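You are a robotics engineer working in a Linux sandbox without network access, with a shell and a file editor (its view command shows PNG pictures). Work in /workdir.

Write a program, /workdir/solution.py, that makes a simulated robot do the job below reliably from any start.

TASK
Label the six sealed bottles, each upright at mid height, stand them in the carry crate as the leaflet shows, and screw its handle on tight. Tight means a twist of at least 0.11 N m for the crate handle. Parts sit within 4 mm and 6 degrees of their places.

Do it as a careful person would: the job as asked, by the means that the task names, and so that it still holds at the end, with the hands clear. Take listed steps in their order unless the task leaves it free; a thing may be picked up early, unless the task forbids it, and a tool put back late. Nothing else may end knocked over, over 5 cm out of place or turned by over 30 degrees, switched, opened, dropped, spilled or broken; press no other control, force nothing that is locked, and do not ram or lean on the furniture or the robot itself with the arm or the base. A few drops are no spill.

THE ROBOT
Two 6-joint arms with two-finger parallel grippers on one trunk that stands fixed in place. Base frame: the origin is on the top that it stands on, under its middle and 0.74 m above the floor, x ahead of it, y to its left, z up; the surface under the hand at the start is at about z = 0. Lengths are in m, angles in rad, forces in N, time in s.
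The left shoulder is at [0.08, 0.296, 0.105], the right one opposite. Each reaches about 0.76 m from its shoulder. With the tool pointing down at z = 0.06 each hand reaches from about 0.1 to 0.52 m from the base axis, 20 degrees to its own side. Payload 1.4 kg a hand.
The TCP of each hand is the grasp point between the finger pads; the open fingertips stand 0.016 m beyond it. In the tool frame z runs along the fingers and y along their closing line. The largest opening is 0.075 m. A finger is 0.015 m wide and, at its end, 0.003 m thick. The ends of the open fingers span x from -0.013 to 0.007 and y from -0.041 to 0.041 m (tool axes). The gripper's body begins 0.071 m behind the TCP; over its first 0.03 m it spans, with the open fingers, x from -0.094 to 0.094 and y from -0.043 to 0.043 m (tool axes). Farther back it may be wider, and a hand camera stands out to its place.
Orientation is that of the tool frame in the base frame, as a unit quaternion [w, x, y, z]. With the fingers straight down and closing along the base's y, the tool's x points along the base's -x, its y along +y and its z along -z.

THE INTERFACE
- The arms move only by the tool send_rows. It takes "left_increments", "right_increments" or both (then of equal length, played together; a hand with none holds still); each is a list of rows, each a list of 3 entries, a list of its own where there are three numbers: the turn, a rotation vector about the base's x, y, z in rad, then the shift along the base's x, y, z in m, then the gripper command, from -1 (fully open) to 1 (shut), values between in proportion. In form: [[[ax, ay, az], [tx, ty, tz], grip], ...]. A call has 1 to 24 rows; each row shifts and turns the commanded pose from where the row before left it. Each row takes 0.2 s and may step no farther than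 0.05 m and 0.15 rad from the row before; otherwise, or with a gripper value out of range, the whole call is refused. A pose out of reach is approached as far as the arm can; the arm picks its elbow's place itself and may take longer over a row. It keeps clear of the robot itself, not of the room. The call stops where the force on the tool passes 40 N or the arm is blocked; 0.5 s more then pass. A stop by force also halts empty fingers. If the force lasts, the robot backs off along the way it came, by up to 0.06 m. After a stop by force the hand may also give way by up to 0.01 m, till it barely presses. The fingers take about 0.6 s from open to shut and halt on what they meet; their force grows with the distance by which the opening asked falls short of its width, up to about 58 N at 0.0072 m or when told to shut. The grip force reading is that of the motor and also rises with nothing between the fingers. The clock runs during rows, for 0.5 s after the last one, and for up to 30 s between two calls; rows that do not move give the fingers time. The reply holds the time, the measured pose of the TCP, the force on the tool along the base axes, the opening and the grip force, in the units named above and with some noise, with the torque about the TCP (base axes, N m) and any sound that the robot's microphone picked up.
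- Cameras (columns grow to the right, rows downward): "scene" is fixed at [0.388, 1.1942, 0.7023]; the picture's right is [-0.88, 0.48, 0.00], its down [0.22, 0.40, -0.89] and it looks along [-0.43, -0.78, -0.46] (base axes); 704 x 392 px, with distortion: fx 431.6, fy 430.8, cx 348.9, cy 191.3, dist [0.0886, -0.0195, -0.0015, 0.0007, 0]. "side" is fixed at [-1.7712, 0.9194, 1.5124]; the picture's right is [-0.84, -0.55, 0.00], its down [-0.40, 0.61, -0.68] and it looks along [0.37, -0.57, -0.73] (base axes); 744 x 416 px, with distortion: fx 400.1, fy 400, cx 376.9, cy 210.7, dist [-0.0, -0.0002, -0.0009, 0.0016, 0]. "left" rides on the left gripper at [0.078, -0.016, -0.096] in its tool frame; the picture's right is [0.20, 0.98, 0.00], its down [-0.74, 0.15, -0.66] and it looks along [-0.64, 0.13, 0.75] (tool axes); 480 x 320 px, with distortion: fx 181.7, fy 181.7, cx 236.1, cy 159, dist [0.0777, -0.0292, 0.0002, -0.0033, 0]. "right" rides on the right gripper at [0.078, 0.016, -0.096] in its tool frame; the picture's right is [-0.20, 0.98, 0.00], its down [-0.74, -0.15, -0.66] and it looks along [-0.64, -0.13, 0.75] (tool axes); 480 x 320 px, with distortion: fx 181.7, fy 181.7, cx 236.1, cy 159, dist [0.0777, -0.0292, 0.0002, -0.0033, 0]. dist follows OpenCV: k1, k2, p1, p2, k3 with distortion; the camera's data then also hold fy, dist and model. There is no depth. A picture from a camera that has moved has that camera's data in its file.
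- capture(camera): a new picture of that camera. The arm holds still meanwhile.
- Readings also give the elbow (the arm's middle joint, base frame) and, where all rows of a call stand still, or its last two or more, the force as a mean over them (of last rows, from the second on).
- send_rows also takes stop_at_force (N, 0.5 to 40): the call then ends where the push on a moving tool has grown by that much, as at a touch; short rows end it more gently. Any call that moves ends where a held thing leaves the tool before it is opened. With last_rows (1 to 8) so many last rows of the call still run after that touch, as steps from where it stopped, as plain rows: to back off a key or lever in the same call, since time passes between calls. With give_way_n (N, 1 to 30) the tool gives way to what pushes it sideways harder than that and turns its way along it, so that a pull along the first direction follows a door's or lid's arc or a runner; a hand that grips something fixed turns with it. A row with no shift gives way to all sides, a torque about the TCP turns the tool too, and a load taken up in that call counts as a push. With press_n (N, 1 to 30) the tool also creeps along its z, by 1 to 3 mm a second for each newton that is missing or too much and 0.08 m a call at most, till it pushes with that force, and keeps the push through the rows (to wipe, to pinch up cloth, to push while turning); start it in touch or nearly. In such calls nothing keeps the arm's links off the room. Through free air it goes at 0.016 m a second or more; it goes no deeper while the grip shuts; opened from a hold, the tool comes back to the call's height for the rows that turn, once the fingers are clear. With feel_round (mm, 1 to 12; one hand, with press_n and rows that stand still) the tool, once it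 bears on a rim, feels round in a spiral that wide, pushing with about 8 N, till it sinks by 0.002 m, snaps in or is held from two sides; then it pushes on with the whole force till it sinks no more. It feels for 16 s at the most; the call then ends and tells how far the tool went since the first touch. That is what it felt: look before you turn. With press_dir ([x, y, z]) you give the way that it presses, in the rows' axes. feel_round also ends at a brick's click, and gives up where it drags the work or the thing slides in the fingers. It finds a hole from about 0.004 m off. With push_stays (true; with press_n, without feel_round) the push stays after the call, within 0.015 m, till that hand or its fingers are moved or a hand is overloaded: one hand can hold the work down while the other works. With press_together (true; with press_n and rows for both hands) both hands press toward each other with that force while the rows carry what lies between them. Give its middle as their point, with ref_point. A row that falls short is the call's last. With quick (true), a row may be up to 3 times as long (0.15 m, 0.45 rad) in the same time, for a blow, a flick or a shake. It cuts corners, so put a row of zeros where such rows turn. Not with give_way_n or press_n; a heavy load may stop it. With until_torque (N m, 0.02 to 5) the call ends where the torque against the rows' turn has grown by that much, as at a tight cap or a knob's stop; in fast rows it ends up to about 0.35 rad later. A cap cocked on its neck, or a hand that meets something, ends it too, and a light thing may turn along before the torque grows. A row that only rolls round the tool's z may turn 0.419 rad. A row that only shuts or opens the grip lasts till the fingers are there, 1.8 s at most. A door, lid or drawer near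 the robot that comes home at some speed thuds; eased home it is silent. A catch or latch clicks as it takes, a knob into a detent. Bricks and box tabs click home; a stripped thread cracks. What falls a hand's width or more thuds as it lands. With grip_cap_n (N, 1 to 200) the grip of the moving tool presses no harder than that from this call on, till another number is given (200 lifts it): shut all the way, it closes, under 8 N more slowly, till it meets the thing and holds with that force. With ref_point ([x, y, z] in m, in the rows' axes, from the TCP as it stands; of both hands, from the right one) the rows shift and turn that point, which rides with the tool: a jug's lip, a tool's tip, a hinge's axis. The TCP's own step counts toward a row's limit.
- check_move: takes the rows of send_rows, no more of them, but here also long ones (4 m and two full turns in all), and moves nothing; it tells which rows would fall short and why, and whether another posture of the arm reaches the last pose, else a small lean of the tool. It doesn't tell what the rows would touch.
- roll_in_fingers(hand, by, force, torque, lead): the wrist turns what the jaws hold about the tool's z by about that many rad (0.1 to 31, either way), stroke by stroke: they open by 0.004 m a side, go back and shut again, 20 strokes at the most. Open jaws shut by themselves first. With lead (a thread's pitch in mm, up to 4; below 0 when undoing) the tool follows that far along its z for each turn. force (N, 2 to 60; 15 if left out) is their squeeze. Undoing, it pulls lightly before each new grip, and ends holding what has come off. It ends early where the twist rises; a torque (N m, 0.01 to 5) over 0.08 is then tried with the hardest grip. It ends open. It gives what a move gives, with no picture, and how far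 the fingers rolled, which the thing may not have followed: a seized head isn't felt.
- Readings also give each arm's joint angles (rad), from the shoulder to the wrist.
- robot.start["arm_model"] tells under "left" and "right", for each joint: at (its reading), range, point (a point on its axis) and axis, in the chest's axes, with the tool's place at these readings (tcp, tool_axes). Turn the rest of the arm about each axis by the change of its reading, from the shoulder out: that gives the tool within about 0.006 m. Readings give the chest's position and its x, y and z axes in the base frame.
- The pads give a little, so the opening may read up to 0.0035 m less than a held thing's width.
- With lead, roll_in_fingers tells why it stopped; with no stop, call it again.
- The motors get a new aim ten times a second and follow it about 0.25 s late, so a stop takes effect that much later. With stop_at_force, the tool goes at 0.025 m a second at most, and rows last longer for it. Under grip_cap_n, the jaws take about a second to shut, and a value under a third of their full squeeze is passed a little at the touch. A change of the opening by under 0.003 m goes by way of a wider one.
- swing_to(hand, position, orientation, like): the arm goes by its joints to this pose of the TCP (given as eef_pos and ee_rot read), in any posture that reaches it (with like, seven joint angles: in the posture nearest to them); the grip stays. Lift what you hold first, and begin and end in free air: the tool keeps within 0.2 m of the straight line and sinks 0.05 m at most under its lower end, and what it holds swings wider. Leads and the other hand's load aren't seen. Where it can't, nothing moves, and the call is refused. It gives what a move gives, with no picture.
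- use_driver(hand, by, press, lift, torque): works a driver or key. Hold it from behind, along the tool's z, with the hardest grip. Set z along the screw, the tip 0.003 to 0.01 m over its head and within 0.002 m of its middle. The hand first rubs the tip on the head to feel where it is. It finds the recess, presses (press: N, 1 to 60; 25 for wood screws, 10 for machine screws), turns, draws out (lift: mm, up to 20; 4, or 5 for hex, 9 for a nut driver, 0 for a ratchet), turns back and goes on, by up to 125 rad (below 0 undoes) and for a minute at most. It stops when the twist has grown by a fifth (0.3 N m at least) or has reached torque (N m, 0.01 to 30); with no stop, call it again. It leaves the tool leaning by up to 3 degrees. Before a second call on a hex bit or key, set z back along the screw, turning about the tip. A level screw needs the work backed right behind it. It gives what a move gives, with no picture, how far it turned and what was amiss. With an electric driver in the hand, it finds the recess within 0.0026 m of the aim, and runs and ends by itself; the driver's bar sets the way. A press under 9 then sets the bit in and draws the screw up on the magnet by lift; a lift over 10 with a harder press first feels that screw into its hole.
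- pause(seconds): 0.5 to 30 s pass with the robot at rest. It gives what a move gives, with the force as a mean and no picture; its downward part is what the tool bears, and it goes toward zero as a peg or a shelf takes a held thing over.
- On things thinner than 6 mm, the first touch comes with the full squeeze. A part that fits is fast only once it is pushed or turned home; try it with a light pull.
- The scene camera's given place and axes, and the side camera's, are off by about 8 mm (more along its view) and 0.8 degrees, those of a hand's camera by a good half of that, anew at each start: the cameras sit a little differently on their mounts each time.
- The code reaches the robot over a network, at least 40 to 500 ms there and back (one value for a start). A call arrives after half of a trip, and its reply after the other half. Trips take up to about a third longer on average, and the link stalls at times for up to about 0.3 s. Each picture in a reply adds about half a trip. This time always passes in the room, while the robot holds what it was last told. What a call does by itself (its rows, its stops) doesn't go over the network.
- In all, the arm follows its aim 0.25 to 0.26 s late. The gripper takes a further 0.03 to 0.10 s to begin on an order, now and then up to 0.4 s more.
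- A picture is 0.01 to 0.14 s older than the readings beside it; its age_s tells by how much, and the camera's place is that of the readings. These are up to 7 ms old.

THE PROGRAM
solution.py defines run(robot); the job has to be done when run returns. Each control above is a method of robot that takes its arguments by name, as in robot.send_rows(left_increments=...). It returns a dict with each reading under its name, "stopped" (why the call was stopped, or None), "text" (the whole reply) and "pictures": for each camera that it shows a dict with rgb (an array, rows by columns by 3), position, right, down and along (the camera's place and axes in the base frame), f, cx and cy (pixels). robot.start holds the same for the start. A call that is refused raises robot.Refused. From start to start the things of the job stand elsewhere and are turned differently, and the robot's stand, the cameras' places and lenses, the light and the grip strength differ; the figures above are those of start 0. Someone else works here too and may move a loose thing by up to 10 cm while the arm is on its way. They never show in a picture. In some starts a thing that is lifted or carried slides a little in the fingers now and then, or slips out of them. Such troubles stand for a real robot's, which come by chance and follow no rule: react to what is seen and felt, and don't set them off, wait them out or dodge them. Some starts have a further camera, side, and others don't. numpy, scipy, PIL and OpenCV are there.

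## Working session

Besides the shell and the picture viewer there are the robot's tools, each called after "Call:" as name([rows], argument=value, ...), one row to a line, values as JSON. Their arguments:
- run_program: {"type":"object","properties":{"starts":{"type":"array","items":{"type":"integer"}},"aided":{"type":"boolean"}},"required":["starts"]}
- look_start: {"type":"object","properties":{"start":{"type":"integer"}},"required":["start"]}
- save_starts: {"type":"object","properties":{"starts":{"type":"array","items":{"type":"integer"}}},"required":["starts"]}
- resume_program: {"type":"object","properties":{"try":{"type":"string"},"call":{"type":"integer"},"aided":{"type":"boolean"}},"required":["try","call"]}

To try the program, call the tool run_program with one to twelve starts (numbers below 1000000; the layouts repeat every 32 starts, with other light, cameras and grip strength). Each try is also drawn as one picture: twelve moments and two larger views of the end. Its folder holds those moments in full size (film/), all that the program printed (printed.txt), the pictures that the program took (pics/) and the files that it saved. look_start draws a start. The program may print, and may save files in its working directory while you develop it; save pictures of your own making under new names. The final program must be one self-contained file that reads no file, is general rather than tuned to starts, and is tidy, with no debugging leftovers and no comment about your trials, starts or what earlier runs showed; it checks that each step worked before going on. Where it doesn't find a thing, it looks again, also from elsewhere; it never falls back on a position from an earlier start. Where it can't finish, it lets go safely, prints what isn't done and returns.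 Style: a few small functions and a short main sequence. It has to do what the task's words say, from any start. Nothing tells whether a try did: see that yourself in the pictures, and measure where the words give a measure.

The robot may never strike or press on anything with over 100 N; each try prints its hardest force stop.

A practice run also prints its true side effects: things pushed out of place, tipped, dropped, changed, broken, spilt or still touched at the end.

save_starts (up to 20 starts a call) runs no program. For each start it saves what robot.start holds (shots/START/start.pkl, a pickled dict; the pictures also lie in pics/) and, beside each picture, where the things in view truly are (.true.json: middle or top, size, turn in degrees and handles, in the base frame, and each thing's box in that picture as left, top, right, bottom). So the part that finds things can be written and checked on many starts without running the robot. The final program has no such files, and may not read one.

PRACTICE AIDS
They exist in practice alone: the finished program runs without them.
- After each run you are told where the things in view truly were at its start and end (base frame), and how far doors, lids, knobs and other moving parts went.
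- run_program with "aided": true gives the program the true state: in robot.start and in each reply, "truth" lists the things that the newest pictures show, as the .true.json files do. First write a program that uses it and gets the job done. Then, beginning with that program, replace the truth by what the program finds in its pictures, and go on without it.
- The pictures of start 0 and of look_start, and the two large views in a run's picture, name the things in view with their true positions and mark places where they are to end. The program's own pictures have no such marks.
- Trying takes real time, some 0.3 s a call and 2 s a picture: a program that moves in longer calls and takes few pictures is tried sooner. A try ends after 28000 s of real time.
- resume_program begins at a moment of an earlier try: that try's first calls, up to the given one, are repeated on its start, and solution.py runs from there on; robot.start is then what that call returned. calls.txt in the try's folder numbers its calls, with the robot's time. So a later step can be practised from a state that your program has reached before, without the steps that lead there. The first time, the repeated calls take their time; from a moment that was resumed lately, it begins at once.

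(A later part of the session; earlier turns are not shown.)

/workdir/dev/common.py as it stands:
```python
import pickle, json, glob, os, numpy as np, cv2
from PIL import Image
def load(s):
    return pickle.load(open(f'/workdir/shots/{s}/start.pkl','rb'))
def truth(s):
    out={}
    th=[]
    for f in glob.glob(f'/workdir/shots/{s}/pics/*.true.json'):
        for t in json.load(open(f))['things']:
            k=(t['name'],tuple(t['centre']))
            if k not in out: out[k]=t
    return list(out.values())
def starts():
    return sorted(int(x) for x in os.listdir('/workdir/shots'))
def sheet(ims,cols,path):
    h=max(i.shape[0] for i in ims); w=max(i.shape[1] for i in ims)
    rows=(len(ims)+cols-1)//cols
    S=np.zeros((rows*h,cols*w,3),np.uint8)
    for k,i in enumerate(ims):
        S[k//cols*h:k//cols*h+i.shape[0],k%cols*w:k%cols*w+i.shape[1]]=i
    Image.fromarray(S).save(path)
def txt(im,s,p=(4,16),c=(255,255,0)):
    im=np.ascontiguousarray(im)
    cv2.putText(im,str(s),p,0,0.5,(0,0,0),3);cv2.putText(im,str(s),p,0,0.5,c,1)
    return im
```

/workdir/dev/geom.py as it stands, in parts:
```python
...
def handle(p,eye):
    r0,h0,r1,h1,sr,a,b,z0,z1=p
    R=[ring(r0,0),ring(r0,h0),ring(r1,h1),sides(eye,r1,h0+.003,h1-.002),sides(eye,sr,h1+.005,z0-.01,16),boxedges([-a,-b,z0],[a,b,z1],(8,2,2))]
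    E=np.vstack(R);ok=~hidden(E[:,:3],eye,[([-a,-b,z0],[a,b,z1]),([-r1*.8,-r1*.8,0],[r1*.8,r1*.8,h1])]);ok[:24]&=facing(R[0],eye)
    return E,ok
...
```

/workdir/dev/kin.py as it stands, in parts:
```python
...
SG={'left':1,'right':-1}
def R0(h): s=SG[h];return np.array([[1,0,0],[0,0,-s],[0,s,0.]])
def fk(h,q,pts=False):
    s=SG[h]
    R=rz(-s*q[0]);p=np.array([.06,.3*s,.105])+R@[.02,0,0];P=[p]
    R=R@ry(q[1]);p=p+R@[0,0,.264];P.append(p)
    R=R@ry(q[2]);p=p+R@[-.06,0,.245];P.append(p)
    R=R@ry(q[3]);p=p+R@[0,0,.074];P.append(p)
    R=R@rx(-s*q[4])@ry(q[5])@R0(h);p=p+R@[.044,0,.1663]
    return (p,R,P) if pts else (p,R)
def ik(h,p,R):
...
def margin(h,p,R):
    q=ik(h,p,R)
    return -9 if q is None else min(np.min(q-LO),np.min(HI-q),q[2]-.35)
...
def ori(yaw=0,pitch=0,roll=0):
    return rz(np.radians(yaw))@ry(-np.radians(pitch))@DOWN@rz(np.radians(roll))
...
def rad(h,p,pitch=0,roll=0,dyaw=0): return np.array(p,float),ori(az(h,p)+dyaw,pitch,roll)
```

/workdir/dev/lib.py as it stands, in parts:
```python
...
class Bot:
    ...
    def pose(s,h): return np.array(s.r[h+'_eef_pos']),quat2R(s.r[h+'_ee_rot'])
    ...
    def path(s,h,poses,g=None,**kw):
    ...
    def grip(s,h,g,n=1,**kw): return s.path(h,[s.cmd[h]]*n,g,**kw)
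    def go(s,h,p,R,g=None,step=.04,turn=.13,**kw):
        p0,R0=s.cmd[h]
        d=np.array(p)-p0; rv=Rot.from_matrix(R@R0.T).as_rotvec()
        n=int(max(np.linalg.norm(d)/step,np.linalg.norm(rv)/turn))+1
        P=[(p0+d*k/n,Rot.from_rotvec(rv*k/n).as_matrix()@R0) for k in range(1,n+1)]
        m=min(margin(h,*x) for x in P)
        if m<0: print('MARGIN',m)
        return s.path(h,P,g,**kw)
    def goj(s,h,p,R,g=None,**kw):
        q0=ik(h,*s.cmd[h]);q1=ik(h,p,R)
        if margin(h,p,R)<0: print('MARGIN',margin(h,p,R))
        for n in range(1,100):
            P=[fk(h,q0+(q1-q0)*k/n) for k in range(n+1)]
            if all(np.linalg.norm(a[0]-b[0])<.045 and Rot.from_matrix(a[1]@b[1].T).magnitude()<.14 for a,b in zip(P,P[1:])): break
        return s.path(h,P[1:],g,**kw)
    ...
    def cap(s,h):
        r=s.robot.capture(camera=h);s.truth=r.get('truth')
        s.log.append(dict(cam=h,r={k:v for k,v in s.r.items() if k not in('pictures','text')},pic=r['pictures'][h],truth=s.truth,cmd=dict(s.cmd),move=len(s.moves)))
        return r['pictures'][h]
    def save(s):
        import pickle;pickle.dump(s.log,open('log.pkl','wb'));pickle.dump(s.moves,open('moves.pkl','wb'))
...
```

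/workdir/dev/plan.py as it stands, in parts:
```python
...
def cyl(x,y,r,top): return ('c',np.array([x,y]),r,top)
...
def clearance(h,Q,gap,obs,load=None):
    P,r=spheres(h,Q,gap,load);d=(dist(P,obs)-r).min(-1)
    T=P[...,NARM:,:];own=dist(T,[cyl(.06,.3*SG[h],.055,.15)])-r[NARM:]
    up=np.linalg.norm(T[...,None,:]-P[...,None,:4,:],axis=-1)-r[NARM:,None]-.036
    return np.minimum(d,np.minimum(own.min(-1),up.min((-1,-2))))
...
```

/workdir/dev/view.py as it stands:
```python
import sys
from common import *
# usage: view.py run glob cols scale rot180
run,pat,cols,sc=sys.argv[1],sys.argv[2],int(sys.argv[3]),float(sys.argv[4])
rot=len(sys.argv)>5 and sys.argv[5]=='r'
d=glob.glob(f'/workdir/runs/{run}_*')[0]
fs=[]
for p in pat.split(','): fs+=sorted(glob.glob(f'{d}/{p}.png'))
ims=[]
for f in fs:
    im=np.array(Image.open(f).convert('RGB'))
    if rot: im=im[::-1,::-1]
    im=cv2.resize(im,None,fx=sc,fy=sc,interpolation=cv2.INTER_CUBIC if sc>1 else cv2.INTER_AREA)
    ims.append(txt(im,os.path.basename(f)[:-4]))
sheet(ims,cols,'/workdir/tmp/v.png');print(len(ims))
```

Call:
run_program(starts=[0])

```text
start 0: the program crashed; ended at 30 s after 29 calls; force stops 0; side effects: none; picture: runs/024_start0/film.png
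truly, at the start (base frame, m): carry crate middle [0.377, 0.058, 0.031], turned -92.0 degrees; sealed bottle middle [0.188, 0.19, 0.079], turned -57.0 degrees; sticky label middle [0.18, -0.088, 0.042], turned -173.0 degrees; sealed bottle middle [0.275, 0.202, 0.079], turned 50.0 degrees; sticky label middle [0.186, -0.143, 0.042], turned -173.0 degrees; sealed bottle middle [0.456, 0.264, 0.079], turned 102.0 degrees; sticky label middle [0.193, -0.198, 0.042], turned -173.0 degrees; sealed bottle middle [0.009, 0.148, 0.079], turned 95.0 degrees; sticky label middle [0.245, -0.081, 0.042], turned -173.0 degrees; sealed bottle middle [0.284, 0.363, 0.079], turned 7.0 degrees; sticky label middle [0.252, -0.135, 0.042], turned -173.0 degrees; sealed bottle middle [0.46, 0.366, 0.079], turned 98.0 degrees; crate handle middle [0.394, -0.15, 0.088], turned -59.0 degrees; funnel lid middle [0.386, -0.363, 0.013], turned -90.0 degrees; funnel lid middle [0.298, -0.363, 0.013], turned -90.0 degrees; filling funnel middle [0.386, -0.453, 0.041], turned -90.0 degrees
truly, at the end (base frame, m): carry crate middle [0.377, 0.058, 0.031], turned -92.0 degrees; sealed bottle middle [0.188, 0.19, 0.079], turned -57.0 degrees; sticky label middle [0.18, -0.088, 0.042], turned -173.0 degrees; sealed bottle middle [0.275, 0.202, 0.079], turned 50.0 degrees; sticky label middle [0.186, -0.143, 0.042], turned -173.0 degrees; sealed bottle middle [0.456, 0.264, 0.079], turned 102.0 degrees; sticky label middle [0.193, -0.198, 0.042], turned -173.0 degrees; sealed bottle middle [0.009, 0.148, 0.079], turned 95.0 degrees; sticky label middle [0.245, -0.081, 0.042], turned -173.0 degrees; sealed bottle middle [0.284, 0.363, 0.079], turned 7.0 degrees; sticky label middle [0.252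, -0.135, 0.042], turned -173.0 degrees; sealed bottle middle [0.46, 0.366, 0.079], turned 98.0 degrees; sticky label middle [0.258, -0.19, 0.042], turned -173.0 degrees; crate handle middle [0.394, -0.15, 0.088], turned -59.0 degrees; funnel lid middle [0.386, -0.363, 0.013], turned -90.0 degrees; funnel lid middle [0.298, -0.363, 0.013], turned -90.0 degrees
ramp
0 [ 11. -14.  19. -16.  14.  11.]
5 [ 10.  -6.  19. -11.  11.   9.]
10 [12.  2. 20. -2. 12. 11.]
15 [14.  4. 21.  1. 12.  9.]
20 [21.  5. 21.  5. 16. 19.]
25 [26. 12. 26. 12. 20. 25.]
30 [31. 18. 30. 14. 25. 32.]
35 [32. 20. 42. 16. 25. 31.]
40 [38. 27. 45. 27. 32. 37.]
35 [35. 28. 44. 27. 30. 35.]
30 [34. 26. 46. 23. 29. 36.]
25 [32. 28. 36. 27. 31. 35.]
20 [22. 27. 33. 25. 24. 21.]
15 [18. 26. 21. 25. 23. 17.]
10 [12. 15. 24. 12. 14. 10.]
5 [ 9. 15. 13. 14. 13. 12.]
0 [ 2. 11.  7.  5.  5.  2.]
-5 [1. 4. 3. 1. 7. 1.]
-10 [-6. -3.  5. -7. -1. -7.]
-15 [ -8.  -7.  -0. -12.  -3.  -9.]
-20 [-13. -13.  -3. -20. -11. -16.]
-25 [-16. -14. -13. -21. -12. -19.]
-30 [-26. -17. -22. -22. -23. -28.]
-35 [-30. -21. -26. -30. -27. -30.]
-40 [-34. -30. -28. -38. -31. -37.]
d1
[ 0. -0.  2. -1. -2.  1.] [ 0.  -0.6 -0.3]
Traceback (most recent call last):
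  File "solution.py", line 18, in run
    jm([qt]+[qt+A*(1-i/n)*(-1)**i for i in range(n) for _ in range(hold)]+[qt]);print(((q()-qt)*1000).round(0),((b.pose(L)[0]-fk(L,qt)[0])*1000).round(1))
    ~~^^^^^^^^^^^^^^^^^^^^^^^^^^^^^^^^^^^^^^^^^^^^^^^^^^^^^^^^^^^^^^^^^^^^^^^^^
  File "solution.py", line 7, in jm
    def jm(Q): b.path(L,[fk(L,q) for q in Q])
               ~~~~~~^^^^^^^^^^^^^^^^^^^^^^^^
  File "/workdir/dev/lib.py", line 24, in path
    r=s.robot.send_rows(**{h+'_increments':rows},**kw);s.cmd[h]=(p0,R0);s.upd(r,h)
Refused: row 1 steps farther than a row can; nothing moved
```

```bash
cd /workdir; cat > solution.py <<'EOF'
import sys; sys.path.insert(0,'/workdir/dev')
from lib import *
L='left'
def run(robot):
    b=Bot(robot);b.quiet=True;rng=np.random.default_rng(0)
    b.go(L,b.cmd[L][0]+[0,0,.1],ori(-10,30))
    def jm(Q): b.path(L,[fk(L,q) for q in Q])
    def q(): return ik(L,*b.pose(L))
    for p,pit in[([.56,.3,.22],40),([.25,.3,.21],15)]:
        b.goj(L,*rad(L,p,pit));q0=ik(L,*b.cmd[L])
        for name,amp,n,end in[('a1n10',1,10,0),('a.7n8',.7,8,0),('a.5n6',.5,6,0),('a.7n8e.5',.7,8,.5),('a1n5',1,5,0)]:
            E=[];P=[]
            for k in range(5):
                qc=ik(L,*b.cmd[L]);qt=q0+rng.uniform(-.04,.04,6);A=np.array([12,28,30,22,18,16])*.001*amp*[1,1,-1,1,1,1]
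                jm(list(np.linspace(qc,qt,4)[1:])+[qt+A*(1-(1-end)*i/n)*(-1)**i for i in range(n)]+[qt]);E.append((q()-qt)*1000);P.append((b.pose(L)[0]-fk(L,qt)[0])*1000)
            print(name,'mean',np.mean(E,0).round(0),'sd',np.std(E,0).round(1),'tcp',np.mean(P,0).round(1),np.std(P,0).round(1))
EOF
```

```text
(no output)
```

Call:
run_program(starts=[0,11], aided=true)

```text
start 0: the program ran to its end; ended at 158 s after 53 calls; force stops 0; side effects: none; picture: runs/025_start0/film.png
truly, at the start (base frame, m): carry crate middle [0.377, 0.058, 0.031], turned -92.0 degrees; sealed bottle middle [0.188, 0.19, 0.079], turned -57.0 degrees; sticky label middle [0.18, -0.088, 0.042], turned -173.0 degrees; sealed bottle middle [0.275, 0.202, 0.079], turned 50.0 degrees; sticky label middle [0.186, -0.143, 0.042], turned -173.0 degrees; sealed bottle middle [0.456, 0.264, 0.079], turned 102.0 degrees; sticky label middle [0.193, -0.198, 0.042], turned -173.0 degrees; sealed bottle middle [0.009, 0.148, 0.079], turned 95.0 degrees; sticky label middle [0.245, -0.081, 0.042], turned -173.0 degrees; sealed bottle middle [0.284, 0.363, 0.079], turned 7.0 degrees; sticky label middle [0.252, -0.135, 0.042], turned -173.0 degrees; sealed bottle middle [0.46, 0.366, 0.079], turned 98.0 degrees; crate handle middle [0.394, -0.15, 0.088], turned -59.0 degrees; funnel lid middle [0.386, -0.363, 0.013], turned -90.0 degrees; funnel lid middle [0.298, -0.363, 0.013], turned -90.0 degrees; filling funnel middle [0.386, -0.453, 0.041], turned -90.0 degrees
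truly, at the end (base frame, m): carry crate middle [0.377, 0.058, 0.031], turned -92.0 degrees; sealed bottle middle [0.188, 0.19, 0.079], turned -57.0 degrees; sealed bottle middle [0.275, 0.202, 0.079], turned 50.0 degrees; sealed bottle middle [0.456, 0.264, 0.079], turned 102.0 degrees; sticky label middle [0.193, -0.198, 0.042], turned -173.0 degrees; sealed bottle middle [0.009, 0.148, 0.079], turned 95.0 degrees; sticky label middle [0.245, -0.081, 0.042], turned -173.0 degrees; sealed bottle middle [0.284, 0.363, 0.079], turned 7.0 degrees; sealed bottle middle [0.46, 0.366, 0.079], turned 98.0 degrees; sticky label middle [0.258, -0.19, 0.042], turned -173.0 degrees; crate handle middle [0.394, -0.15, 0.088], turned -59.0 degrees; funnel lid middle [0.386, -0.363, 0.013], turned -90.0 degrees; funnel lid middle [0.298, -0.363, 0.013], turned -90.0 degrees; filling funnel middle [0.386, -0.453, 0.041], turned -90.0 degrees; handle stand middle [0.394, -0.15, 0.02], turned -59.0 degrees; filling funnel middle [0.298, -0.453, 0.041], turned -90.0 degrees
a1n10 mean [ 1. -2. 10. -4.  1.  0.] sd [1.1 2.8 4.1 1.6 2.1 1.6] tcp [-0.4 -0.3 -2.2] [0.6 0.6 1.6]
a.7n8 mean [-0. -4. 12. -5.  3. -0.] sd [1.7 3.7 3.2 3.8 3.3 2.2] tcp [-0.7  0.7 -1.7] [0.6 1.1 1.3]
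a.5n6 mean [-0. -6. 11. -7.  2. -1.] sd [1.2 6.6 2.7 3.7 4.3 2.3] tcp [-0.5  0.6 -0.2] [1.2 1.2 2.9]
a.7n8e.5 mean [-1. -6. 18. -9. -0. -1.] sd [1.3 3.6 5.  3.  1.2 1.2] tcp [-1.   0.3 -2.4] [0.5 0.6 1.6]
a1n5 mean [  1.  -3.  22. -13.   3.  -0.] sd [1.6 5.3 9.4 7.7 3.3 1.4] tcp [-0.2  0.2 -4.7] [0.4 0.5 2.7]
a1n10 mean [-3. -3.  8. -4.  1. -3.] sd [0.9 1.4 2.  2.3 1.  3.8] tcp [-0.7  0.9 -1.5] [0.5 0.3 0.4]
a.7n8 mean [-3. -2.  7. -2.  2. -4.] sd [1.5 2.1 2.9 2.1 2.2 2. ] tcp [-0.6  1.2 -1.4] [0.3 0.3 0.6]
a.5n6 mean [-3. -2.  8. -6.  2. -5.] sd [2.3 3.1 2.6 5.2 3.1 2.6] tcp [-0.1  1.  -1.6] [1.6 0.7 0.9]
a.7n8e.5 mean [-4. -1.  6. -4.  1. -3.] sd [2.8 1.3 1.6 1.4 2.5 2.2] tcp [-0.1  1.1 -1.3] [0.4 0.3 0.4]
a1n5 mean [-4.  1.  4. -3.  1. -5.] sd [2.2 1.3 1.8 3.  0.9 0.8] tcp [ 0.3  1.3 -1.2] [0.5 0.5 0.3]

start 11: the program ran to its end; ended at 151 s after 53 calls; force stops 0; side effects: none; picture: runs/025_start11/film.png
truly, at the start (base frame, m): carry crate middle [0.361, 0.284, 0.031], turned -70.0 degrees; sealed bottle middle [0.136, 0.438, 0.079], turned 14.0 degrees; sticky label middle [0.166, 0.105, 0.042], turned -174.0 degrees; sealed bottle middle [0.278, 0.452, 0.079], turned -78.0 degrees; sticky label middle [0.171, 0.05, 0.042], turned -174.0 degrees; sealed bottle middle [0.389, 0.529, 0.079], turned 68.0 degrees; sticky label middle [0.176, -0.005, 0.042], turned -174.0 degrees; sealed bottle middle [0.149, 0.58, 0.079], turned 74.0 degrees; sticky label middle [0.231, 0.111, 0.042], turned -174.0 degrees; sealed bottle middle [0.302, 0.572, 0.079], turned 109.0 degrees; sticky label middle [0.237, 0.056, 0.042], turned -174.0 degrees; sealed bottle middle [0.441, 0.62, 0.079], turned -11.0 degrees; sticky label middle [0.242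, 0.002, 0.042], turned -174.0 degrees; crate handle middle [0.345, 0.058, 0.088], turned -82.0 degrees; filling funnel middle [0.386, -0.203, 0.041], turned -90.0 degrees; filling funnel middle [0.298, -0.203, 0.041], turned -90.0 degrees
truly, at the end (base frame, m): carry crate middle [0.361, 0.284, 0.031], turned -70.0 degrees; sealed bottle middle [0.136, 0.438, 0.079], turned 14.0 degrees; sticky label middle [0.166, 0.105, 0.042], turned -174.0 degrees; sealed bottle middle [0.278, 0.452, 0.079], turned -78.0 degrees; sticky label middle [0.171, 0.05, 0.042], turned -174.0 degrees; sealed bottle middle [0.389, 0.529, 0.079], turned 68.0 degrees; sticky label middle [0.176, -0.005, 0.042], turned -174.0 degrees; sealed bottle middle [0.149, 0.58, 0.079], turned 74.0 degrees; sticky label middle [0.231, 0.111, 0.042], turned -174.0 degrees; sealed bottle middle [0.302, 0.572, 0.079], turned 109.0 degrees; sticky label middle [0.237, 0.056, 0.042], turned -174.0 degrees; sealed bottle middle [0.441, 0.62, 0.079], turned -11.0 degrees; sticky label middle [0.242, 0.002, 0.042], turned -174.0 degrees; crate handle middle [0.345, 0.058, 0.088], turned -82.0 degrees; filling funnel middle [0.386, -0.203, 0.041], turned -90.0 degrees; filling funnel middle [0.298, -0.203, 0.041], turned -90.0 degrees
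a1n10 mean [ 1. -1.  5. -3.  1.  2.] sd [1.7 1.7 3.5 3.  2.3 1.4] tcp [-0.1 -0.5 -1.2] [0.5 0.6 1.1]
a.7n8 mean [ 1. -1.  8. -2.  1.  1.] sd [2.6 1.2 7.3 6.3 1.9 1.3] tcp [-0.6 -0.2 -2.1] [0.5 1.3 1.5]
a.5n6 mean [-1. -4.  7. -5. -2. -2.] sd [2.2 5.2 3.  3.9 3.4 3.9] tcp [-0.1  0.2 -0.1] [0.9 1.2 3.2]
a.7n8e.5 mean [ -0.  -5.  21. -11.   0.  -1.] sd [1.8 4.5 8.8 5.3 1.9 2.8] tcp [-0.8  0.2 -3.5] [0.5 1.2 1.3]
a1n5 mean [  1.  -3.  18. -11.  -1.  -1.] sd [1.6 3.1 2.7 3.  2.2 2. ] tcp [-0.1 -0.4 -3.8] [0.6 0.6 1.4]
a1n10 mean [-2. -3.  7. -3. -1. -3.] sd [2.1 0.8 1.3 1.3 2.8 3.4] tcp [-0.7  0.4 -1.2] [0.1 0.2 0.4]
a.7n8 mean [-2. -4.  9. -0. -1. -5.] sd [3.1 1.2 3.6 0.5 3.2 2.8] tcp [-1.6  0.5 -1.5] [0.6 0.5 0.9]
a.5n6 mean [-2. -3.  6. -6.  2. -2.] sd [2.9 1.8 3.7 5.4 3.9 2. ] tcp [ 0.3  0.7 -1. ] [1.3 0.3 1.1]
a.7n8e.5 mean [-4. -1.  6. -3. -1. -3.] sd [3.4 2.5 2.2 2.  2.3 4.1] tcp [-0.1  0.8 -1.2] [0.5 0.5 0.1]
a1n5 mean [-6. -2.  6. -4. -1. -5.] sd [2.7 2.7 2.4 2.7 1.8 1.9] tcp [-0.   1.2 -1.1] [0.5 0.6 0.5]
```

```bash
cd /workdir
cat >> dev/lib.py <<'EOF'
DA=np.array([12,28,-30,22,18,16])*.001
def settle(b,h,p,R,tol=.001,n=3,amp=1.,**kw):
    qt=ik(h,p,R);bias=getattr(b,'bias',np.zeros(6))
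    for k in range(n):
        q0=ik(h,*b.cmd[h]);q1=qt-bias;p1,R1=fk(h,q1);p0,R0=b.cmd[h]
        m=int(max(np.linalg.norm(p1-p0)/.015,Rot.from_matrix(R1@R0.T).magnitude()/.06))+1
        Q=list(np.linspace(q0,q1,m+1)[1:])+[q1+amp*DA*(1-i/10)*(-1)**i for i in range(11)]
        r=b.path(h,[fk(h,q) for q in Q],**kw)
        if r['stopped']: return
        e=ik(h,*b.pose(h))-qt;b.bias=bias=bias+e
        if np.linalg.norm(b.pose(h)[0]-p)<tol and abs(e).max()<.008: break
EOF
tail -2 runs/022_start0/calls.txt
cat > solution.py <<'EOF'
import sys; sys.path.insert(0,'/workdir/dev')
from lib import *
L='left'
def tr(b,h=L):
    b.cap(h);p=b.pose(L)[0];o=[t for t in b.truth if (t['name'] in('sealed bottle','sticky label') and np.linalg.norm(t['centre'][:2]-p[:2])<.05) or t['name']=='carry crate']
    print('   TRUTH',[(t['name'][-6:],t['centre'],t['yaw'],t['tilt'],t['foot_top_z']) for t in o]);return o
def run(robot):
    b=Bot(robot);b.g[L]=1;b.quiet=True
    b.go('right',[.36,-.28,.2],ori(60,30,20))
    b.grip(L,1,1,grip_cap_n=200)
    b.go(L,[.2,.19,.2],ori(-90,21));settle(b,L,[.2,.19,.17],ori(-90,21));b.quiet=False;tr(b)
    settle(b,L,[.2,.19,.155],ori(-90,21),n=1);tr(b)
    b.go(L,b.cmd[L][0]-[0,0,.018],b.cmd[L][1],step=.005);tr(b)
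    b.grip(L,-.5,3);tr(b)
    b.go(L,b.cmd[L][0]+[0,0,.05],b.cmd[L][1]);o=tr(b)
    P=np.array([t for t in o if 'bottle' in t['name']][0]['centre'])-[.003,.003,0];P[2]=.149
    b.go(L,P+[0,0,.04],ori(-2,30),g=-1);settle(b,L,P,ori(-2,30));tr(b)
    b.grip(L,1,1,grip_cap_n=12);tr(b);b.grip(L,1,1,grip_cap_n=200);tr(b)
    b.go(L,P+[0,0,.07],ori(-2,30));tr(b)
    b.go(L,[.25,.1,.225],ori(-2,30));b.go(L,[.339,.056,.225],ori(-2,30));settle(b,L,[.339,.056,.205],ori(-2,30));tr(b)
    b.save()
EOF
```

```text
126 118.2 s capture
127 118.5 s capture
```

Call:
resume_program(try="022_start0", call=127, aided=true)

```text
start 0: the program ran to its end; ended at 172 s after 31 calls; force stops 0; side effects: six bottle is still touched; picture: runs/026_start0/film.png
truly, at the start (base frame, m): carry crate middle [0.377, 0.058, 0.031], turned -92.0 degrees; sealed bottle middle [0.188, 0.19, 0.079], turned -57.0 degrees; sticky label middle [0.18, -0.088, 0.042], turned -173.0 degrees; sealed bottle middle [0.275, 0.202, 0.079], turned 50.0 degrees; sticky label middle [0.186, -0.143, 0.042], turned -173.0 degrees; sealed bottle middle [0.456, 0.264, 0.079], turned 102.0 degrees; sticky label middle [0.193, -0.198, 0.042], turned -173.0 degrees; sealed bottle middle [0.009, 0.148, 0.079], turned 95.0 degrees; sticky label middle [0.245, -0.081, 0.042], turned -173.0 degrees; sealed bottle middle [0.284, 0.363, 0.079], turned 7.0 degrees; sticky label middle [0.252, -0.135, 0.042], turned -173.0 degrees; sealed bottle middle [0.46, 0.366, 0.079], turned 98.0 degrees; crate handle middle [0.394, -0.15, 0.088], turned -59.0 degrees; funnel lid middle [0.386, -0.363, 0.013], turned -90.0 degrees; funnel lid middle [0.298, -0.363, 0.013], turned -90.0 degrees; filling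 funnel middle [0.386, -0.453, 0.041], turned -90.0 degrees
truly, at the end (base frame, m): carry crate middle [0.377, 0.058, 0.031], turned -92.0 degrees; sealed bottle middle [0.341, 0.061, 0.129], turned -83.0 degrees; sticky label middle [0.18, -0.088, 0.042], turned -173.0 degrees; sealed bottle middle [0.275, 0.202, 0.079], turned 50.0 degrees; sticky label middle [0.186, -0.143, 0.042], turned -173.0 degrees; sealed bottle middle [0.456, 0.264, 0.079], turned 102.0 degrees; sticky label middle [0.193, -0.198, 0.042], turned -173.0 degrees; sealed bottle middle [0.009, 0.148, 0.079], turned 95.0 degrees; sticky label middle [0.342, 0.083, 0.121], turned 178.0 degrees; sealed bottle middle [0.284, 0.363, 0.079], turned 7.0 degrees; sticky label middle [0.252, -0.135, 0.042], turned -173.0 degrees; sealed bottle middle [0.46, 0.366, 0.079], turned 98.0 degrees; sticky label middle [0.258, -0.19, 0.042], turned -173.0 degrees; crate handle middle [0.395, -0.145, 0.088], turned -59.0 degrees; funnel lid middle [0.386, -0.363, 0.013], turned -90.0 degrees; funnel lid middle [0.298, -0.363, 0.013], turned -90.0 degrees
2.0, 0, [0.0, 0.157])]
  t141.3 [0.1978 0.2136 0.1939] e [-0.2 -1.4  4.9] [-0.9 -0.6 -0.4] F [1.8, 1.3, -0.7] M [-0.07, 0.0, -0.05] gap 0.0749 0.0  
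  t144.9 [0.2002 0.2128 0.152 ] e [-2.   1.4  2.2] [-0.1 -0.2 -0.1] F [-0.1, -0.9, 0.4] M [0.01, -0.03, -0.01] gap 0.0749 0.0  
  t148.0 [0.1981 0.2152 0.1504] e [-1.8  1.6  3.6] [-0.2 -0.3  0.1] F [1.8, 0.2, 1.4] M [-0.03, -0.06, -0.07] gap 0.0749 0.0  
  t151.1 [0.1972 0.2149 0.1471] e [-2.6  1.5  1.7] [-0.1 -0.   0. ] F [-0.1, -0.1, -1.0] M [0.02, -0.02, 0.0] gap 0.0749 0.0  
   TRUTH [(' crate', [0.377, 0.058, 0.031], -92.0, 0, [0.0, 0.062]), ('bottle', [0.201, 0.218, 0.079], -82.0, 0, [0.0, 0.157]), (' label', [0.202, 0.239, 0.069], 179.0, 90, [0.049, 0.089])]
  t155.2 [0.1972 0.2148 0.1472] e [-2.6  1.4  1.8] [-0.  -0.1 -0.2] F [-0.1, 0.5, 0.2] M [-0.02, -0.01, -0.02] gap 0.0325 15.5  
   TRUTH [(' crate', [0.377, 0.058, 0.031], -92.0, 0, [0.0, 0.062]), ('bottle', [0.201, 0.218, 0.079], -82.0, 0, [0.0, 0.157]), (' label', [0.202, 0.24, 0.069], 179.0, 90, [0.049, 0.089])]
  t156.9 [0.1974 0.2151 0.1472] e [-2.4  1.7  1.8] [ 0.1 -0.1 -0.1] F [0.1, -0.2, 0.7] M [0.0, -0.02, 0.03] gap 0.0321 55.7  
   TRUTH [(' crate', [0.377, 0.058, 0.031], -92.0, 0, [0.0, 0.062]), ('bottle', [0.201, 0.218, 0.079], -82.0, 0, [0.0, 0.157]), (' label', [0.202, 0.24, 0.069], 179.0, 90, [0.049, 0.089])]
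  t158.4 [0.1942 0.2165 0.2159] e [-3.8  1.5 -3.1] [ 0.5  0.8 -0.4] F [-0.1, 1.1, -6.6] M [-0.07, -0.02, -0.05] gap 0.0319 54.6  
   TRUTH [(' crate', [0.377, 0.058, 0.031], -92.0, 0, [0.0, 0.062]), ('bottle', [0.197, 0.223, 0.141], -83.0, 2, [0.062, 0.221]), (' label', [0.198, 0.245, 0.132], 178.0, 88, [0.112, 0.153])]
  t160.3 [0.2432 0.1066 0.2233] e [-6.8  6.6 -1.7] [ 0.9  1.6 -0.4] F [-0.2, 3.4, -5.4] M [-0.01, 0.07, -0.04] gap 0.0321 54.1  
  t161.6 [0.3314 0.0617 0.2217] e [-7.6  5.7 -3.3] [1.1 0.9 0.2] F [-3.2, 3.4, -5.9] M [0.03, -0.02, 0.04] gap 0.0321 54.8  
  t165.0 [0.3374 0.0579 0.2   ] e [-5.2  3.3 -1.1] [ 0.8  0.9 -0.3] F [-0.3, -0.5, 0.0] M [0.02, 0.03, -0.01] gap 0.0321 54.7  
  t168.1 [0.339  0.0552 0.2011] e [-5.1  2.5 -5.1] [ 1.   1.4 -0.2] F [-1.7, -1.0, -2.2] M [0.0, 0.0, 0.0] gap 0.0321 54.8  
  t171.2 [0.3385 0.0568 0.2044] e [-5.6  3.3 -5.7] [ 1.   1.5 -0.1] F [0.4, -0.6, -2.8] M [-0.01, 0.0, -0.02] gap 0.0321 54.4  
   TRUTH [(' crate', [0.377, 0.058, 0.031], -92.0, 0, [0.0, 0.062]), ('bottle', [0.341, 0.061, 0.129], -83.0, 2, [0.05, 0.209]), (' label', [0.342, 0.083, 0.121], 178.0, 88, [0.1, 0.141])]
```

```bash
cd /workdir/dev; head -14 ../runs/026_start0/printed.txt | cut -c1-260; tail -2 ../runs/026_start0/calls.txt; python3 view.py 026 'pics/*_left' 4 0.9 r
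```

```text
   TRUTH [(' crate', [0.377, 0.058, 0.031], -92.0, 0, [0.0, 0.062]), ('bottle', [0.202, 0.209, 0.107], -81.0, 6, [0.026, 0.188]), (' label', [0.202, 0.231, 0.099], 180.0, 84, [0.079, 0.12])]
  t132.7 [0.1995 0.1898 0.1559] e [-4.2  2.7  0.4] [ 0.1  0.8 -0.3] F [0.1, -0.5, -1.6] M [-0.04, 0.0, -0.01] gap 0.0307 53.7  
   TRUTH [(' crate', [0.377, 0.058, 0.031], -92.0, 0, [0.0, 0.062]), ('bottle', [0.202, 0.209, 0.093], -82.0, 6, [0.012, 0.174]), (' label', [0.203, 0.231, 0.085], 179.0, 84, [0.065, 0.106])]
  t134.5 [0.199  0.1901 0.1433] e [-4.7  3.   5.8] [ 0.5  1.1 -0.3] F [0.8, -0.7, 5.2] M [0.06, 0.06, -0.02] gap 0.0307 53.8  
   TRUTH [(' crate', [0.377, 0.058, 0.031], -92.0, 0, [0.0, 0.062]), ('bottle', [0.201, 0.21, 0.08], -82.0, 6, [-0.001, 0.161]), (' label', [0.202, 0.232, 0.073], 179.0, 84, [0.053, 0.093])]
  t136.4 [0.2005 0.1894 0.1422] e [-3.2  2.3  4.7] [ 0.1  0.8 -0.2] F [1.0, -0.8, 1.5] M [0.02, 0.05, 0.03] gap 0.0556 0.0  
   TRUTH [(' crate', [0.377, 0.058, 0.031], -92.0, 0, [0.0, 0.062]), ('bottle', [0.201, 0.218, 0.079], -82.0, 0, [0.0, 0.157]), (' label', [0.202, 0.239, 0.069], 179.0, 90, [0.049, 0.089])]
  t137.9 [0.2028 0.1886 0.1887] e [-0.9  1.5  1.2] [-0.4 -0.  -0.2] F [-1.4, 1.7, -2.1] M [-0.06, -0.07, -0.01] gap 0.0556 0.1  
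   TRUTH [(' crate', [0.377, 0.058, 0.031], -92.0, 0, [0.0, 0.062]), ('bottle', [0.201, 0.218, 0.079], -82.0, 0, [0.0, 0.157])]
  t141.3 [0.1978 0.2136 0.1939] e [-0.2 -1.4  4.9] [-0.9 -0.6 -0.4] F [1.8, 1.3, -0.7] M [-0.07, 0.0, -0.05] gap 0.0749 0.0  
  t144.9 [0.2002 0.2128 0.152 ] e [-2.   1.4  2.2] [-0.1 -0.2 -0.1] F [-0.1, -0.9, 0.4] M [0.01, -0.03, -0.01] gap 0.0749 0.0  
  t148.0 [0.1981 0.2152 0.1504] e [-1.8  1.6  3.6] [-0.2 -0.3  0.1] F [1.8, 0.2, 1.4] M [-0.03, -0.06, -0.07] gap 0.0749 0.0  
  t151.1 [0.1972 0.2149 0.1471] e [-2.6  1.5  1.7] [-0.1 -0.   0. ] F [-0.1, -0.1, -1.0] M [0.02, -0.02, 0.0] gap 0.0749 0.0  
   TRUTH [(' crate', [0.377, 0.058, 0.031], -92.0, 0, [0.0, 0.062]), ('bottle', [0.201, 0.218, 0.079], -82.0, 0, [0.0, 0.157]), (' label', [0.202, 0.239, 0.069], 179.0, 90, [0.049, 0.089])]
157 171.2 s send_rows
158 171.4 s capture
11
```

View /workdir/tmp/v.png

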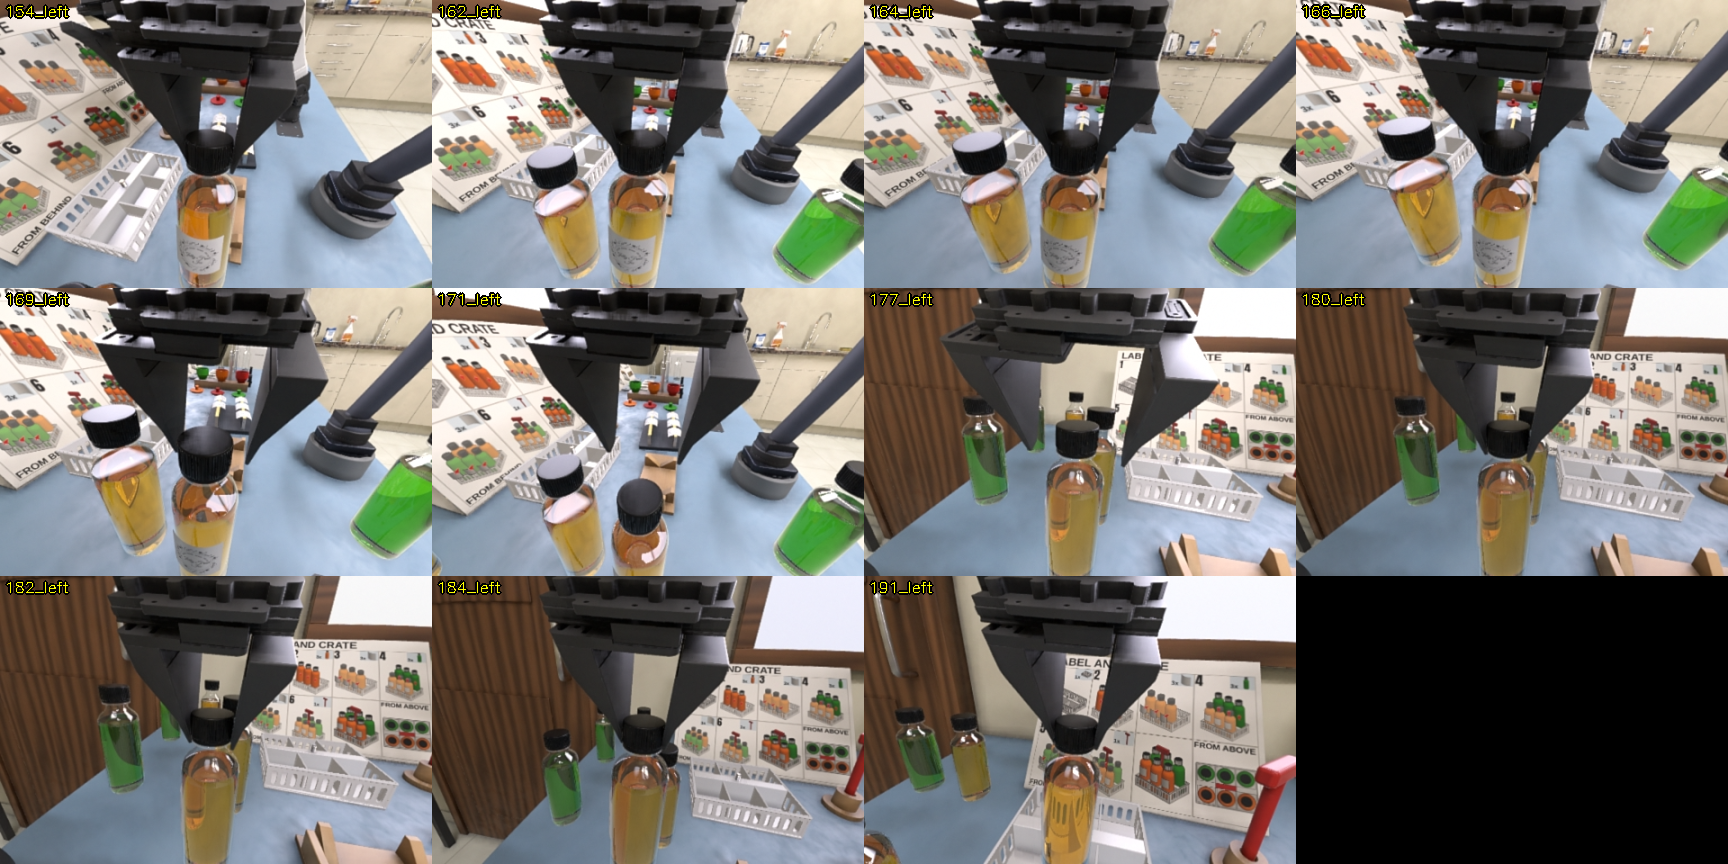

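```bash
cd /workdir; cat > solution.py <<'EOF'
import sys; sys.path.insert(0,'/workdir/dev')
from lib import *
L='left'
def tr(b,h=L):
    b.cap(h);p=b.pose(L)[0];o=[t for t in b.truth if (t['name'] in('sealed bottle',) and np.linalg.norm(t['centre'][:2]-p[:2])<.05) or t['name']=='carry crate']
    print('   TRUTH',[(t['centre'],t['yaw'],t['tilt'],t['foot_top_z'][0]) for t in o],'z',p[2].round(4),'lag',((p-b.cmd[L][0])*1000).round(1),b.r['left_ft_force']);return o
def run(robot):
    b=Bot(robot);b.g[L]=1;b.quiet=True
    for d in[(0,0),(0,-.003),(0,.003),(0,.006),(.005,-.002),(-.005,-.002),(0,-.009)]:
        print(d)
        settle(b,L,[.339+d[0],.056+d[1],.211],ori(-2,30),n=2);tr(b)
        p,R=b.cmd[L];b.go(L,p-[0,0,.032],R,step=.004);tr(b)
        b.go(L,p,R,step=.008)
    b.save()
EOF
```

```text
(no output)
```

Call:
resume_program(try="026_start0", call=158, aided=true)

```text
start 0: the program ran to its end; ended at 243 s after 40 calls; force stops 0; side effects: six bottle is still touched; picture: runs/027_start0/film.png
truly, at the start (base frame, m): carry crate middle [0.377, 0.058, 0.031], turned -92.0 degrees; sealed bottle middle [0.188, 0.19, 0.079], turned -57.0 degrees; sticky label middle [0.18, -0.088, 0.042], turned -173.0 degrees; sealed bottle middle [0.275, 0.202, 0.079], turned 50.0 degrees; sticky label middle [0.186, -0.143, 0.042], turned -173.0 degrees; sealed bottle middle [0.456, 0.264, 0.079], turned 102.0 degrees; sticky label middle [0.193, -0.198, 0.042], turned -173.0 degrees; sealed bottle middle [0.009, 0.148, 0.079], turned 95.0 degrees; sticky label middle [0.245, -0.081, 0.042], turned -173.0 degrees; sealed bottle middle [0.284, 0.363, 0.079], turned 7.0 degrees; sticky label middle [0.252, -0.135, 0.042], turned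 -173.0 degrees; sealed bottle middle [0.46, 0.366, 0.079], turned 98.0 degrees; crate handle middle [0.394, -0.15, 0.088], turned -59.0 degrees; funnel lid middle [0.386, -0.363, 0.013], turned -90.0 degrees; funnel lid middle [0.298, -0.363, 0.013], turned -90.0 degrees; filling funnel middle [0.386, -0.453, 0.041], turned -90.0 degrees
truly, at the end (base frame, m): carry crate middle [0.377, 0.058, 0.031], turned -92.0 degrees; sealed bottle middle [0.338, 0.052, 0.144], turned -81.0 degrees; sticky label middle [0.18, -0.088, 0.042], turned -173.0 degrees; sealed bottle middle [0.275, 0.202, 0.079], turned 50.0 degrees; sticky label middle [0.186, -0.143, 0.042], turned -173.0 degrees; sealed bottle middle [0.456, 0.264, 0.079], turned 102.0 degrees; sticky label middle [0.193, -0.198, 0.042], turned -173.0 degrees; sealed bottle middle [0.009, 0.148, 0.079], turned 95.0 degrees; sticky label middle [0.338, 0.074, 0.135], turned 180.0 degrees; sealed bottle middle [0.284, 0.363, 0.079], turned 7.0 degrees; sticky label middle [0.252, -0.135, 0.042], turned -173.0 degrees; sealed bottle middle [0.46, 0.366, 0.079], turned 98.0 degrees; sticky label middle [0.258, -0.19, 0.042], turned -173.0 degrees; crate handle middle [0.395, -0.145, 0.088], turned -59.0 degrees; funnel lid middle [0.386, -0.363, 0.013], turned -90.0 degrees; funnel lid middle [0.298, -0.363, 0.013], turned -90.0 degrees
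(0, 0)
   TRUTH [([0.377, 0.058, 0.031], -92.0, 0, 0.0), ([0.343, 0.057, 0.142], -82.0, 0, 0.064)] z 0.2108 lag [0.8 0.3 1.4] [-1.3, 1.7, -3.6]
   TRUTH [([0.377, 0.058, 0.031], -92.0, 0, 0.0), ([0.342, 0.058, 0.106], -82.0, 1, 0.027)] z 0.1753 lag [-0.5 -0.7 -2.1] [2.4, -1.8, -0.6]
(0, -0.003)
   TRUTH [([0.377, 0.058, 0.031], -92.0, 0, 0.0), ([0.341, 0.056, 0.142], -82.0, 0, 0.063)] z 0.2106 lag [ 0.1 -0.9  0.5] [0.0, 0.0, -3.5]
   TRUTH [([0.377, 0.058, 0.031], -92.0, 0, 0.0), ([0.34, 0.058, 0.12], -82.0, 0, 0.042)] z 0.1889 lag [-1.4 -0.1 10.8] [2.7, -2.5, 7.0]
(0, 0.003)
   TRUTH [([0.377, 0.058, 0.031], -92.0, 0, 0.0), ([0.34, 0.061, 0.142], -81.0, 1, 0.062)] z 0.2104 lag [-0.3 -1.2 -0.1] [2.1, -2.5, -1.0]
   TRUTH [([0.377, 0.058, 0.031], -92.0, 0, 0.0), ([0.34, 0.062, 0.12], -81.0, 0, 0.042)] z 0.1889 lag [-1.1 -0.2 10.4] [1.8, -1.4, 5.0]
(0, 0.006)
   TRUTH [([0.377, 0.058, 0.031], -92.0, 0, 0.0), ([0.34, 0.065, 0.142], -81.0, 1, 0.063)] z 0.2108 lag [-0.2 -0.6 -0.3] [0.5, -0.5, -1.9]
   TRUTH [([0.377, 0.058, 0.031], -92.0, 0, 0.0), ([0.339, 0.067, 0.127], -82.0, 1, 0.048)] z 0.1948 lag [-2.6  1.2 15.7] [0.6, -1.1, 6.9]
(0.005, -0.002)
   TRUTH [([0.377, 0.058, 0.031], -92.0, 0, 0.0), ([0.345, 0.058, 0.142], -81.0, 2, 0.063)] z 0.2108 lag [ 0.9 -0.3 -1.7] [0.5, 0.1, -2.2]
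   TRUTH [([0.377, 0.058, 0.031], -92.0, 0, 0.0), ([0.344, 0.059, 0.108], -81.0, 3, 0.028)] z 0.177 lag [ 1.1 -0.2 -3.5] [2.2, -3.0, 0.2]
(-0.005, -0.002)
   TRUTH [([0.377, 0.058, 0.031], -92.0, 0, 0.0), ([0.335, 0.057, 0.141], -81.0, 2, 0.061)] z 0.2096 lag [ 0.8 -0.  -2. ] [-1.8, -1.0, -2.5]
   TRUTH [([0.377, 0.058, 0.031], -92.0, 0, 0.0), ([0.333, 0.059, 0.126], -82.0, 2, 0.046)] z 0.194 lag [-0.9  2.5 14.4] [0.3, -1.4, 6.9]
(0, -0.009)
   TRUTH [([0.377, 0.058, 0.031], -92.0, 0, 0.0), ([0.338, 0.051, 0.142], -81.0, 4, 0.062)] z 0.2106 lag [-0.3 -0.2 -2. ] [-0.5, 0.1, -2.6]
   TRUTH [([0.377, 0.058, 0.031], -92.0, 0, 0.0), ([0.337, 0.053, 0.126], -81.0, 3, 0.045)] z 0.1938 lag [-1.3  1.5 13.2] [0.9, -1.6, 6.4]
```

```bash
cd /workdir
cat > solution.py <<'EOF'
import sys; sys.path.insert(0,'/workdir/dev')
from lib import *
L='left'
def polar(h,az,r,z,pitch,roll=0): a=np.radians(az);return np.array([.06+r*np.cos(a),.3*SG[h]+r*np.sin(a),z]),ori(az,pitch,roll)
VIEWS=[(-15,.33,.28,35,0),(-45,.3,.27,30,-25),(-70,.26,.26,25,0),(-70,.21,.235,20,90),(-35,.21,.235,20,90),(0,.21,.235,20,90),(35,.21,.235,20,90),(70,.21,.235,20,90),(95,.21,.235,20,60),(70,.26,.26,25,0),(40,.3,.27,30,25),(12,.26,.26,25,-20),(-25,.2,.235,22,0)]
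def run(robot):
    b=Bot(robot);b.quiet=True
    for h in SG:
        p=b.cmd[h][0];b.go(h,[p[0],p[1],.24],ori(0,30),step=.02)
    b.goj('right',*polar('right',-40,.26,.26,28))
    for v in VIEWS:
        b.goj(L,*polar(L,*v));b.cap(L)
    b.save()
EOF
cd dev; python3 - <<'EOF'
import sys;sys.path.insert(0,'..')
from solution import *
for v in VIEWS:
    p,R=polar(L,*v);q=ik(L,p,R);print(v,margin(L,p,R).round(2),q.round(2),clearance(L,q,.075,[cyl(0,0,.03,.9),cyl(0,0,2,.158)]).round(3))
EOF
```

```text
(-15, 0.33, 0.28, 35, 0) 0.26 [ 0.26 -0.02  1.28  1.28  1.57 -0.  ] -0.035
(-45, 0.3, 0.27, 30, -25) 0.19 [ 0.71 -0.08  1.35  1.35  1.53  0.37] -0.035
(-70, 0.26, 0.26, 25, 0) 0.1 [ 1.22 -0.14  1.41  1.44  1.57  0.  ] -0.036
(-70, 0.21, 0.235, 20, 90) 0.07 [ 1.5  -0.43  1.76  1.47  1.67 -1.31] -0.04
(-35, 0.21, 0.235, 20, 90) 0.07 [ 0.89 -0.43  1.76  1.47  1.67 -1.31] -0.04
(0, 0.21, 0.235, 20, 90) 0.07 [ 0.28 -0.43  1.76  1.47  1.67 -1.31] -0.04
(35, 0.21, 0.235, 20, 90) 0.07 [-0.33 -0.43  1.76  1.47  1.67 -1.31] -0.04
(70, 0.21, 0.235, 20, 90) 0.07 [-0.94 -0.43  1.76  1.47  1.67 -1.31] -0.04
(95, 0.21, 0.235, 20, 60) 0.07 [-1.44 -0.35  1.69  1.47  1.64 -0.84] -0.039
(70, 0.26, 0.26, 25, 0) 0.1 [-1.22 -0.14  1.41  1.44  1.57 -0.  ] -0.036
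(40, 0.3, 0.27, 30, 25) 0.19 [-0.62 -0.08  1.35  1.35  1.61 -0.37] -0.035
(12, 0.26, 0.26, 25, -20) 0.1 [-0.28 -0.15  1.42  1.43  1.54  0.29] -0.036
(-25, 0.2, 0.235, 22, 0) 0.09 [ 0.44 -0.35  1.66  1.45  1.57  0.  ] -0.039
```

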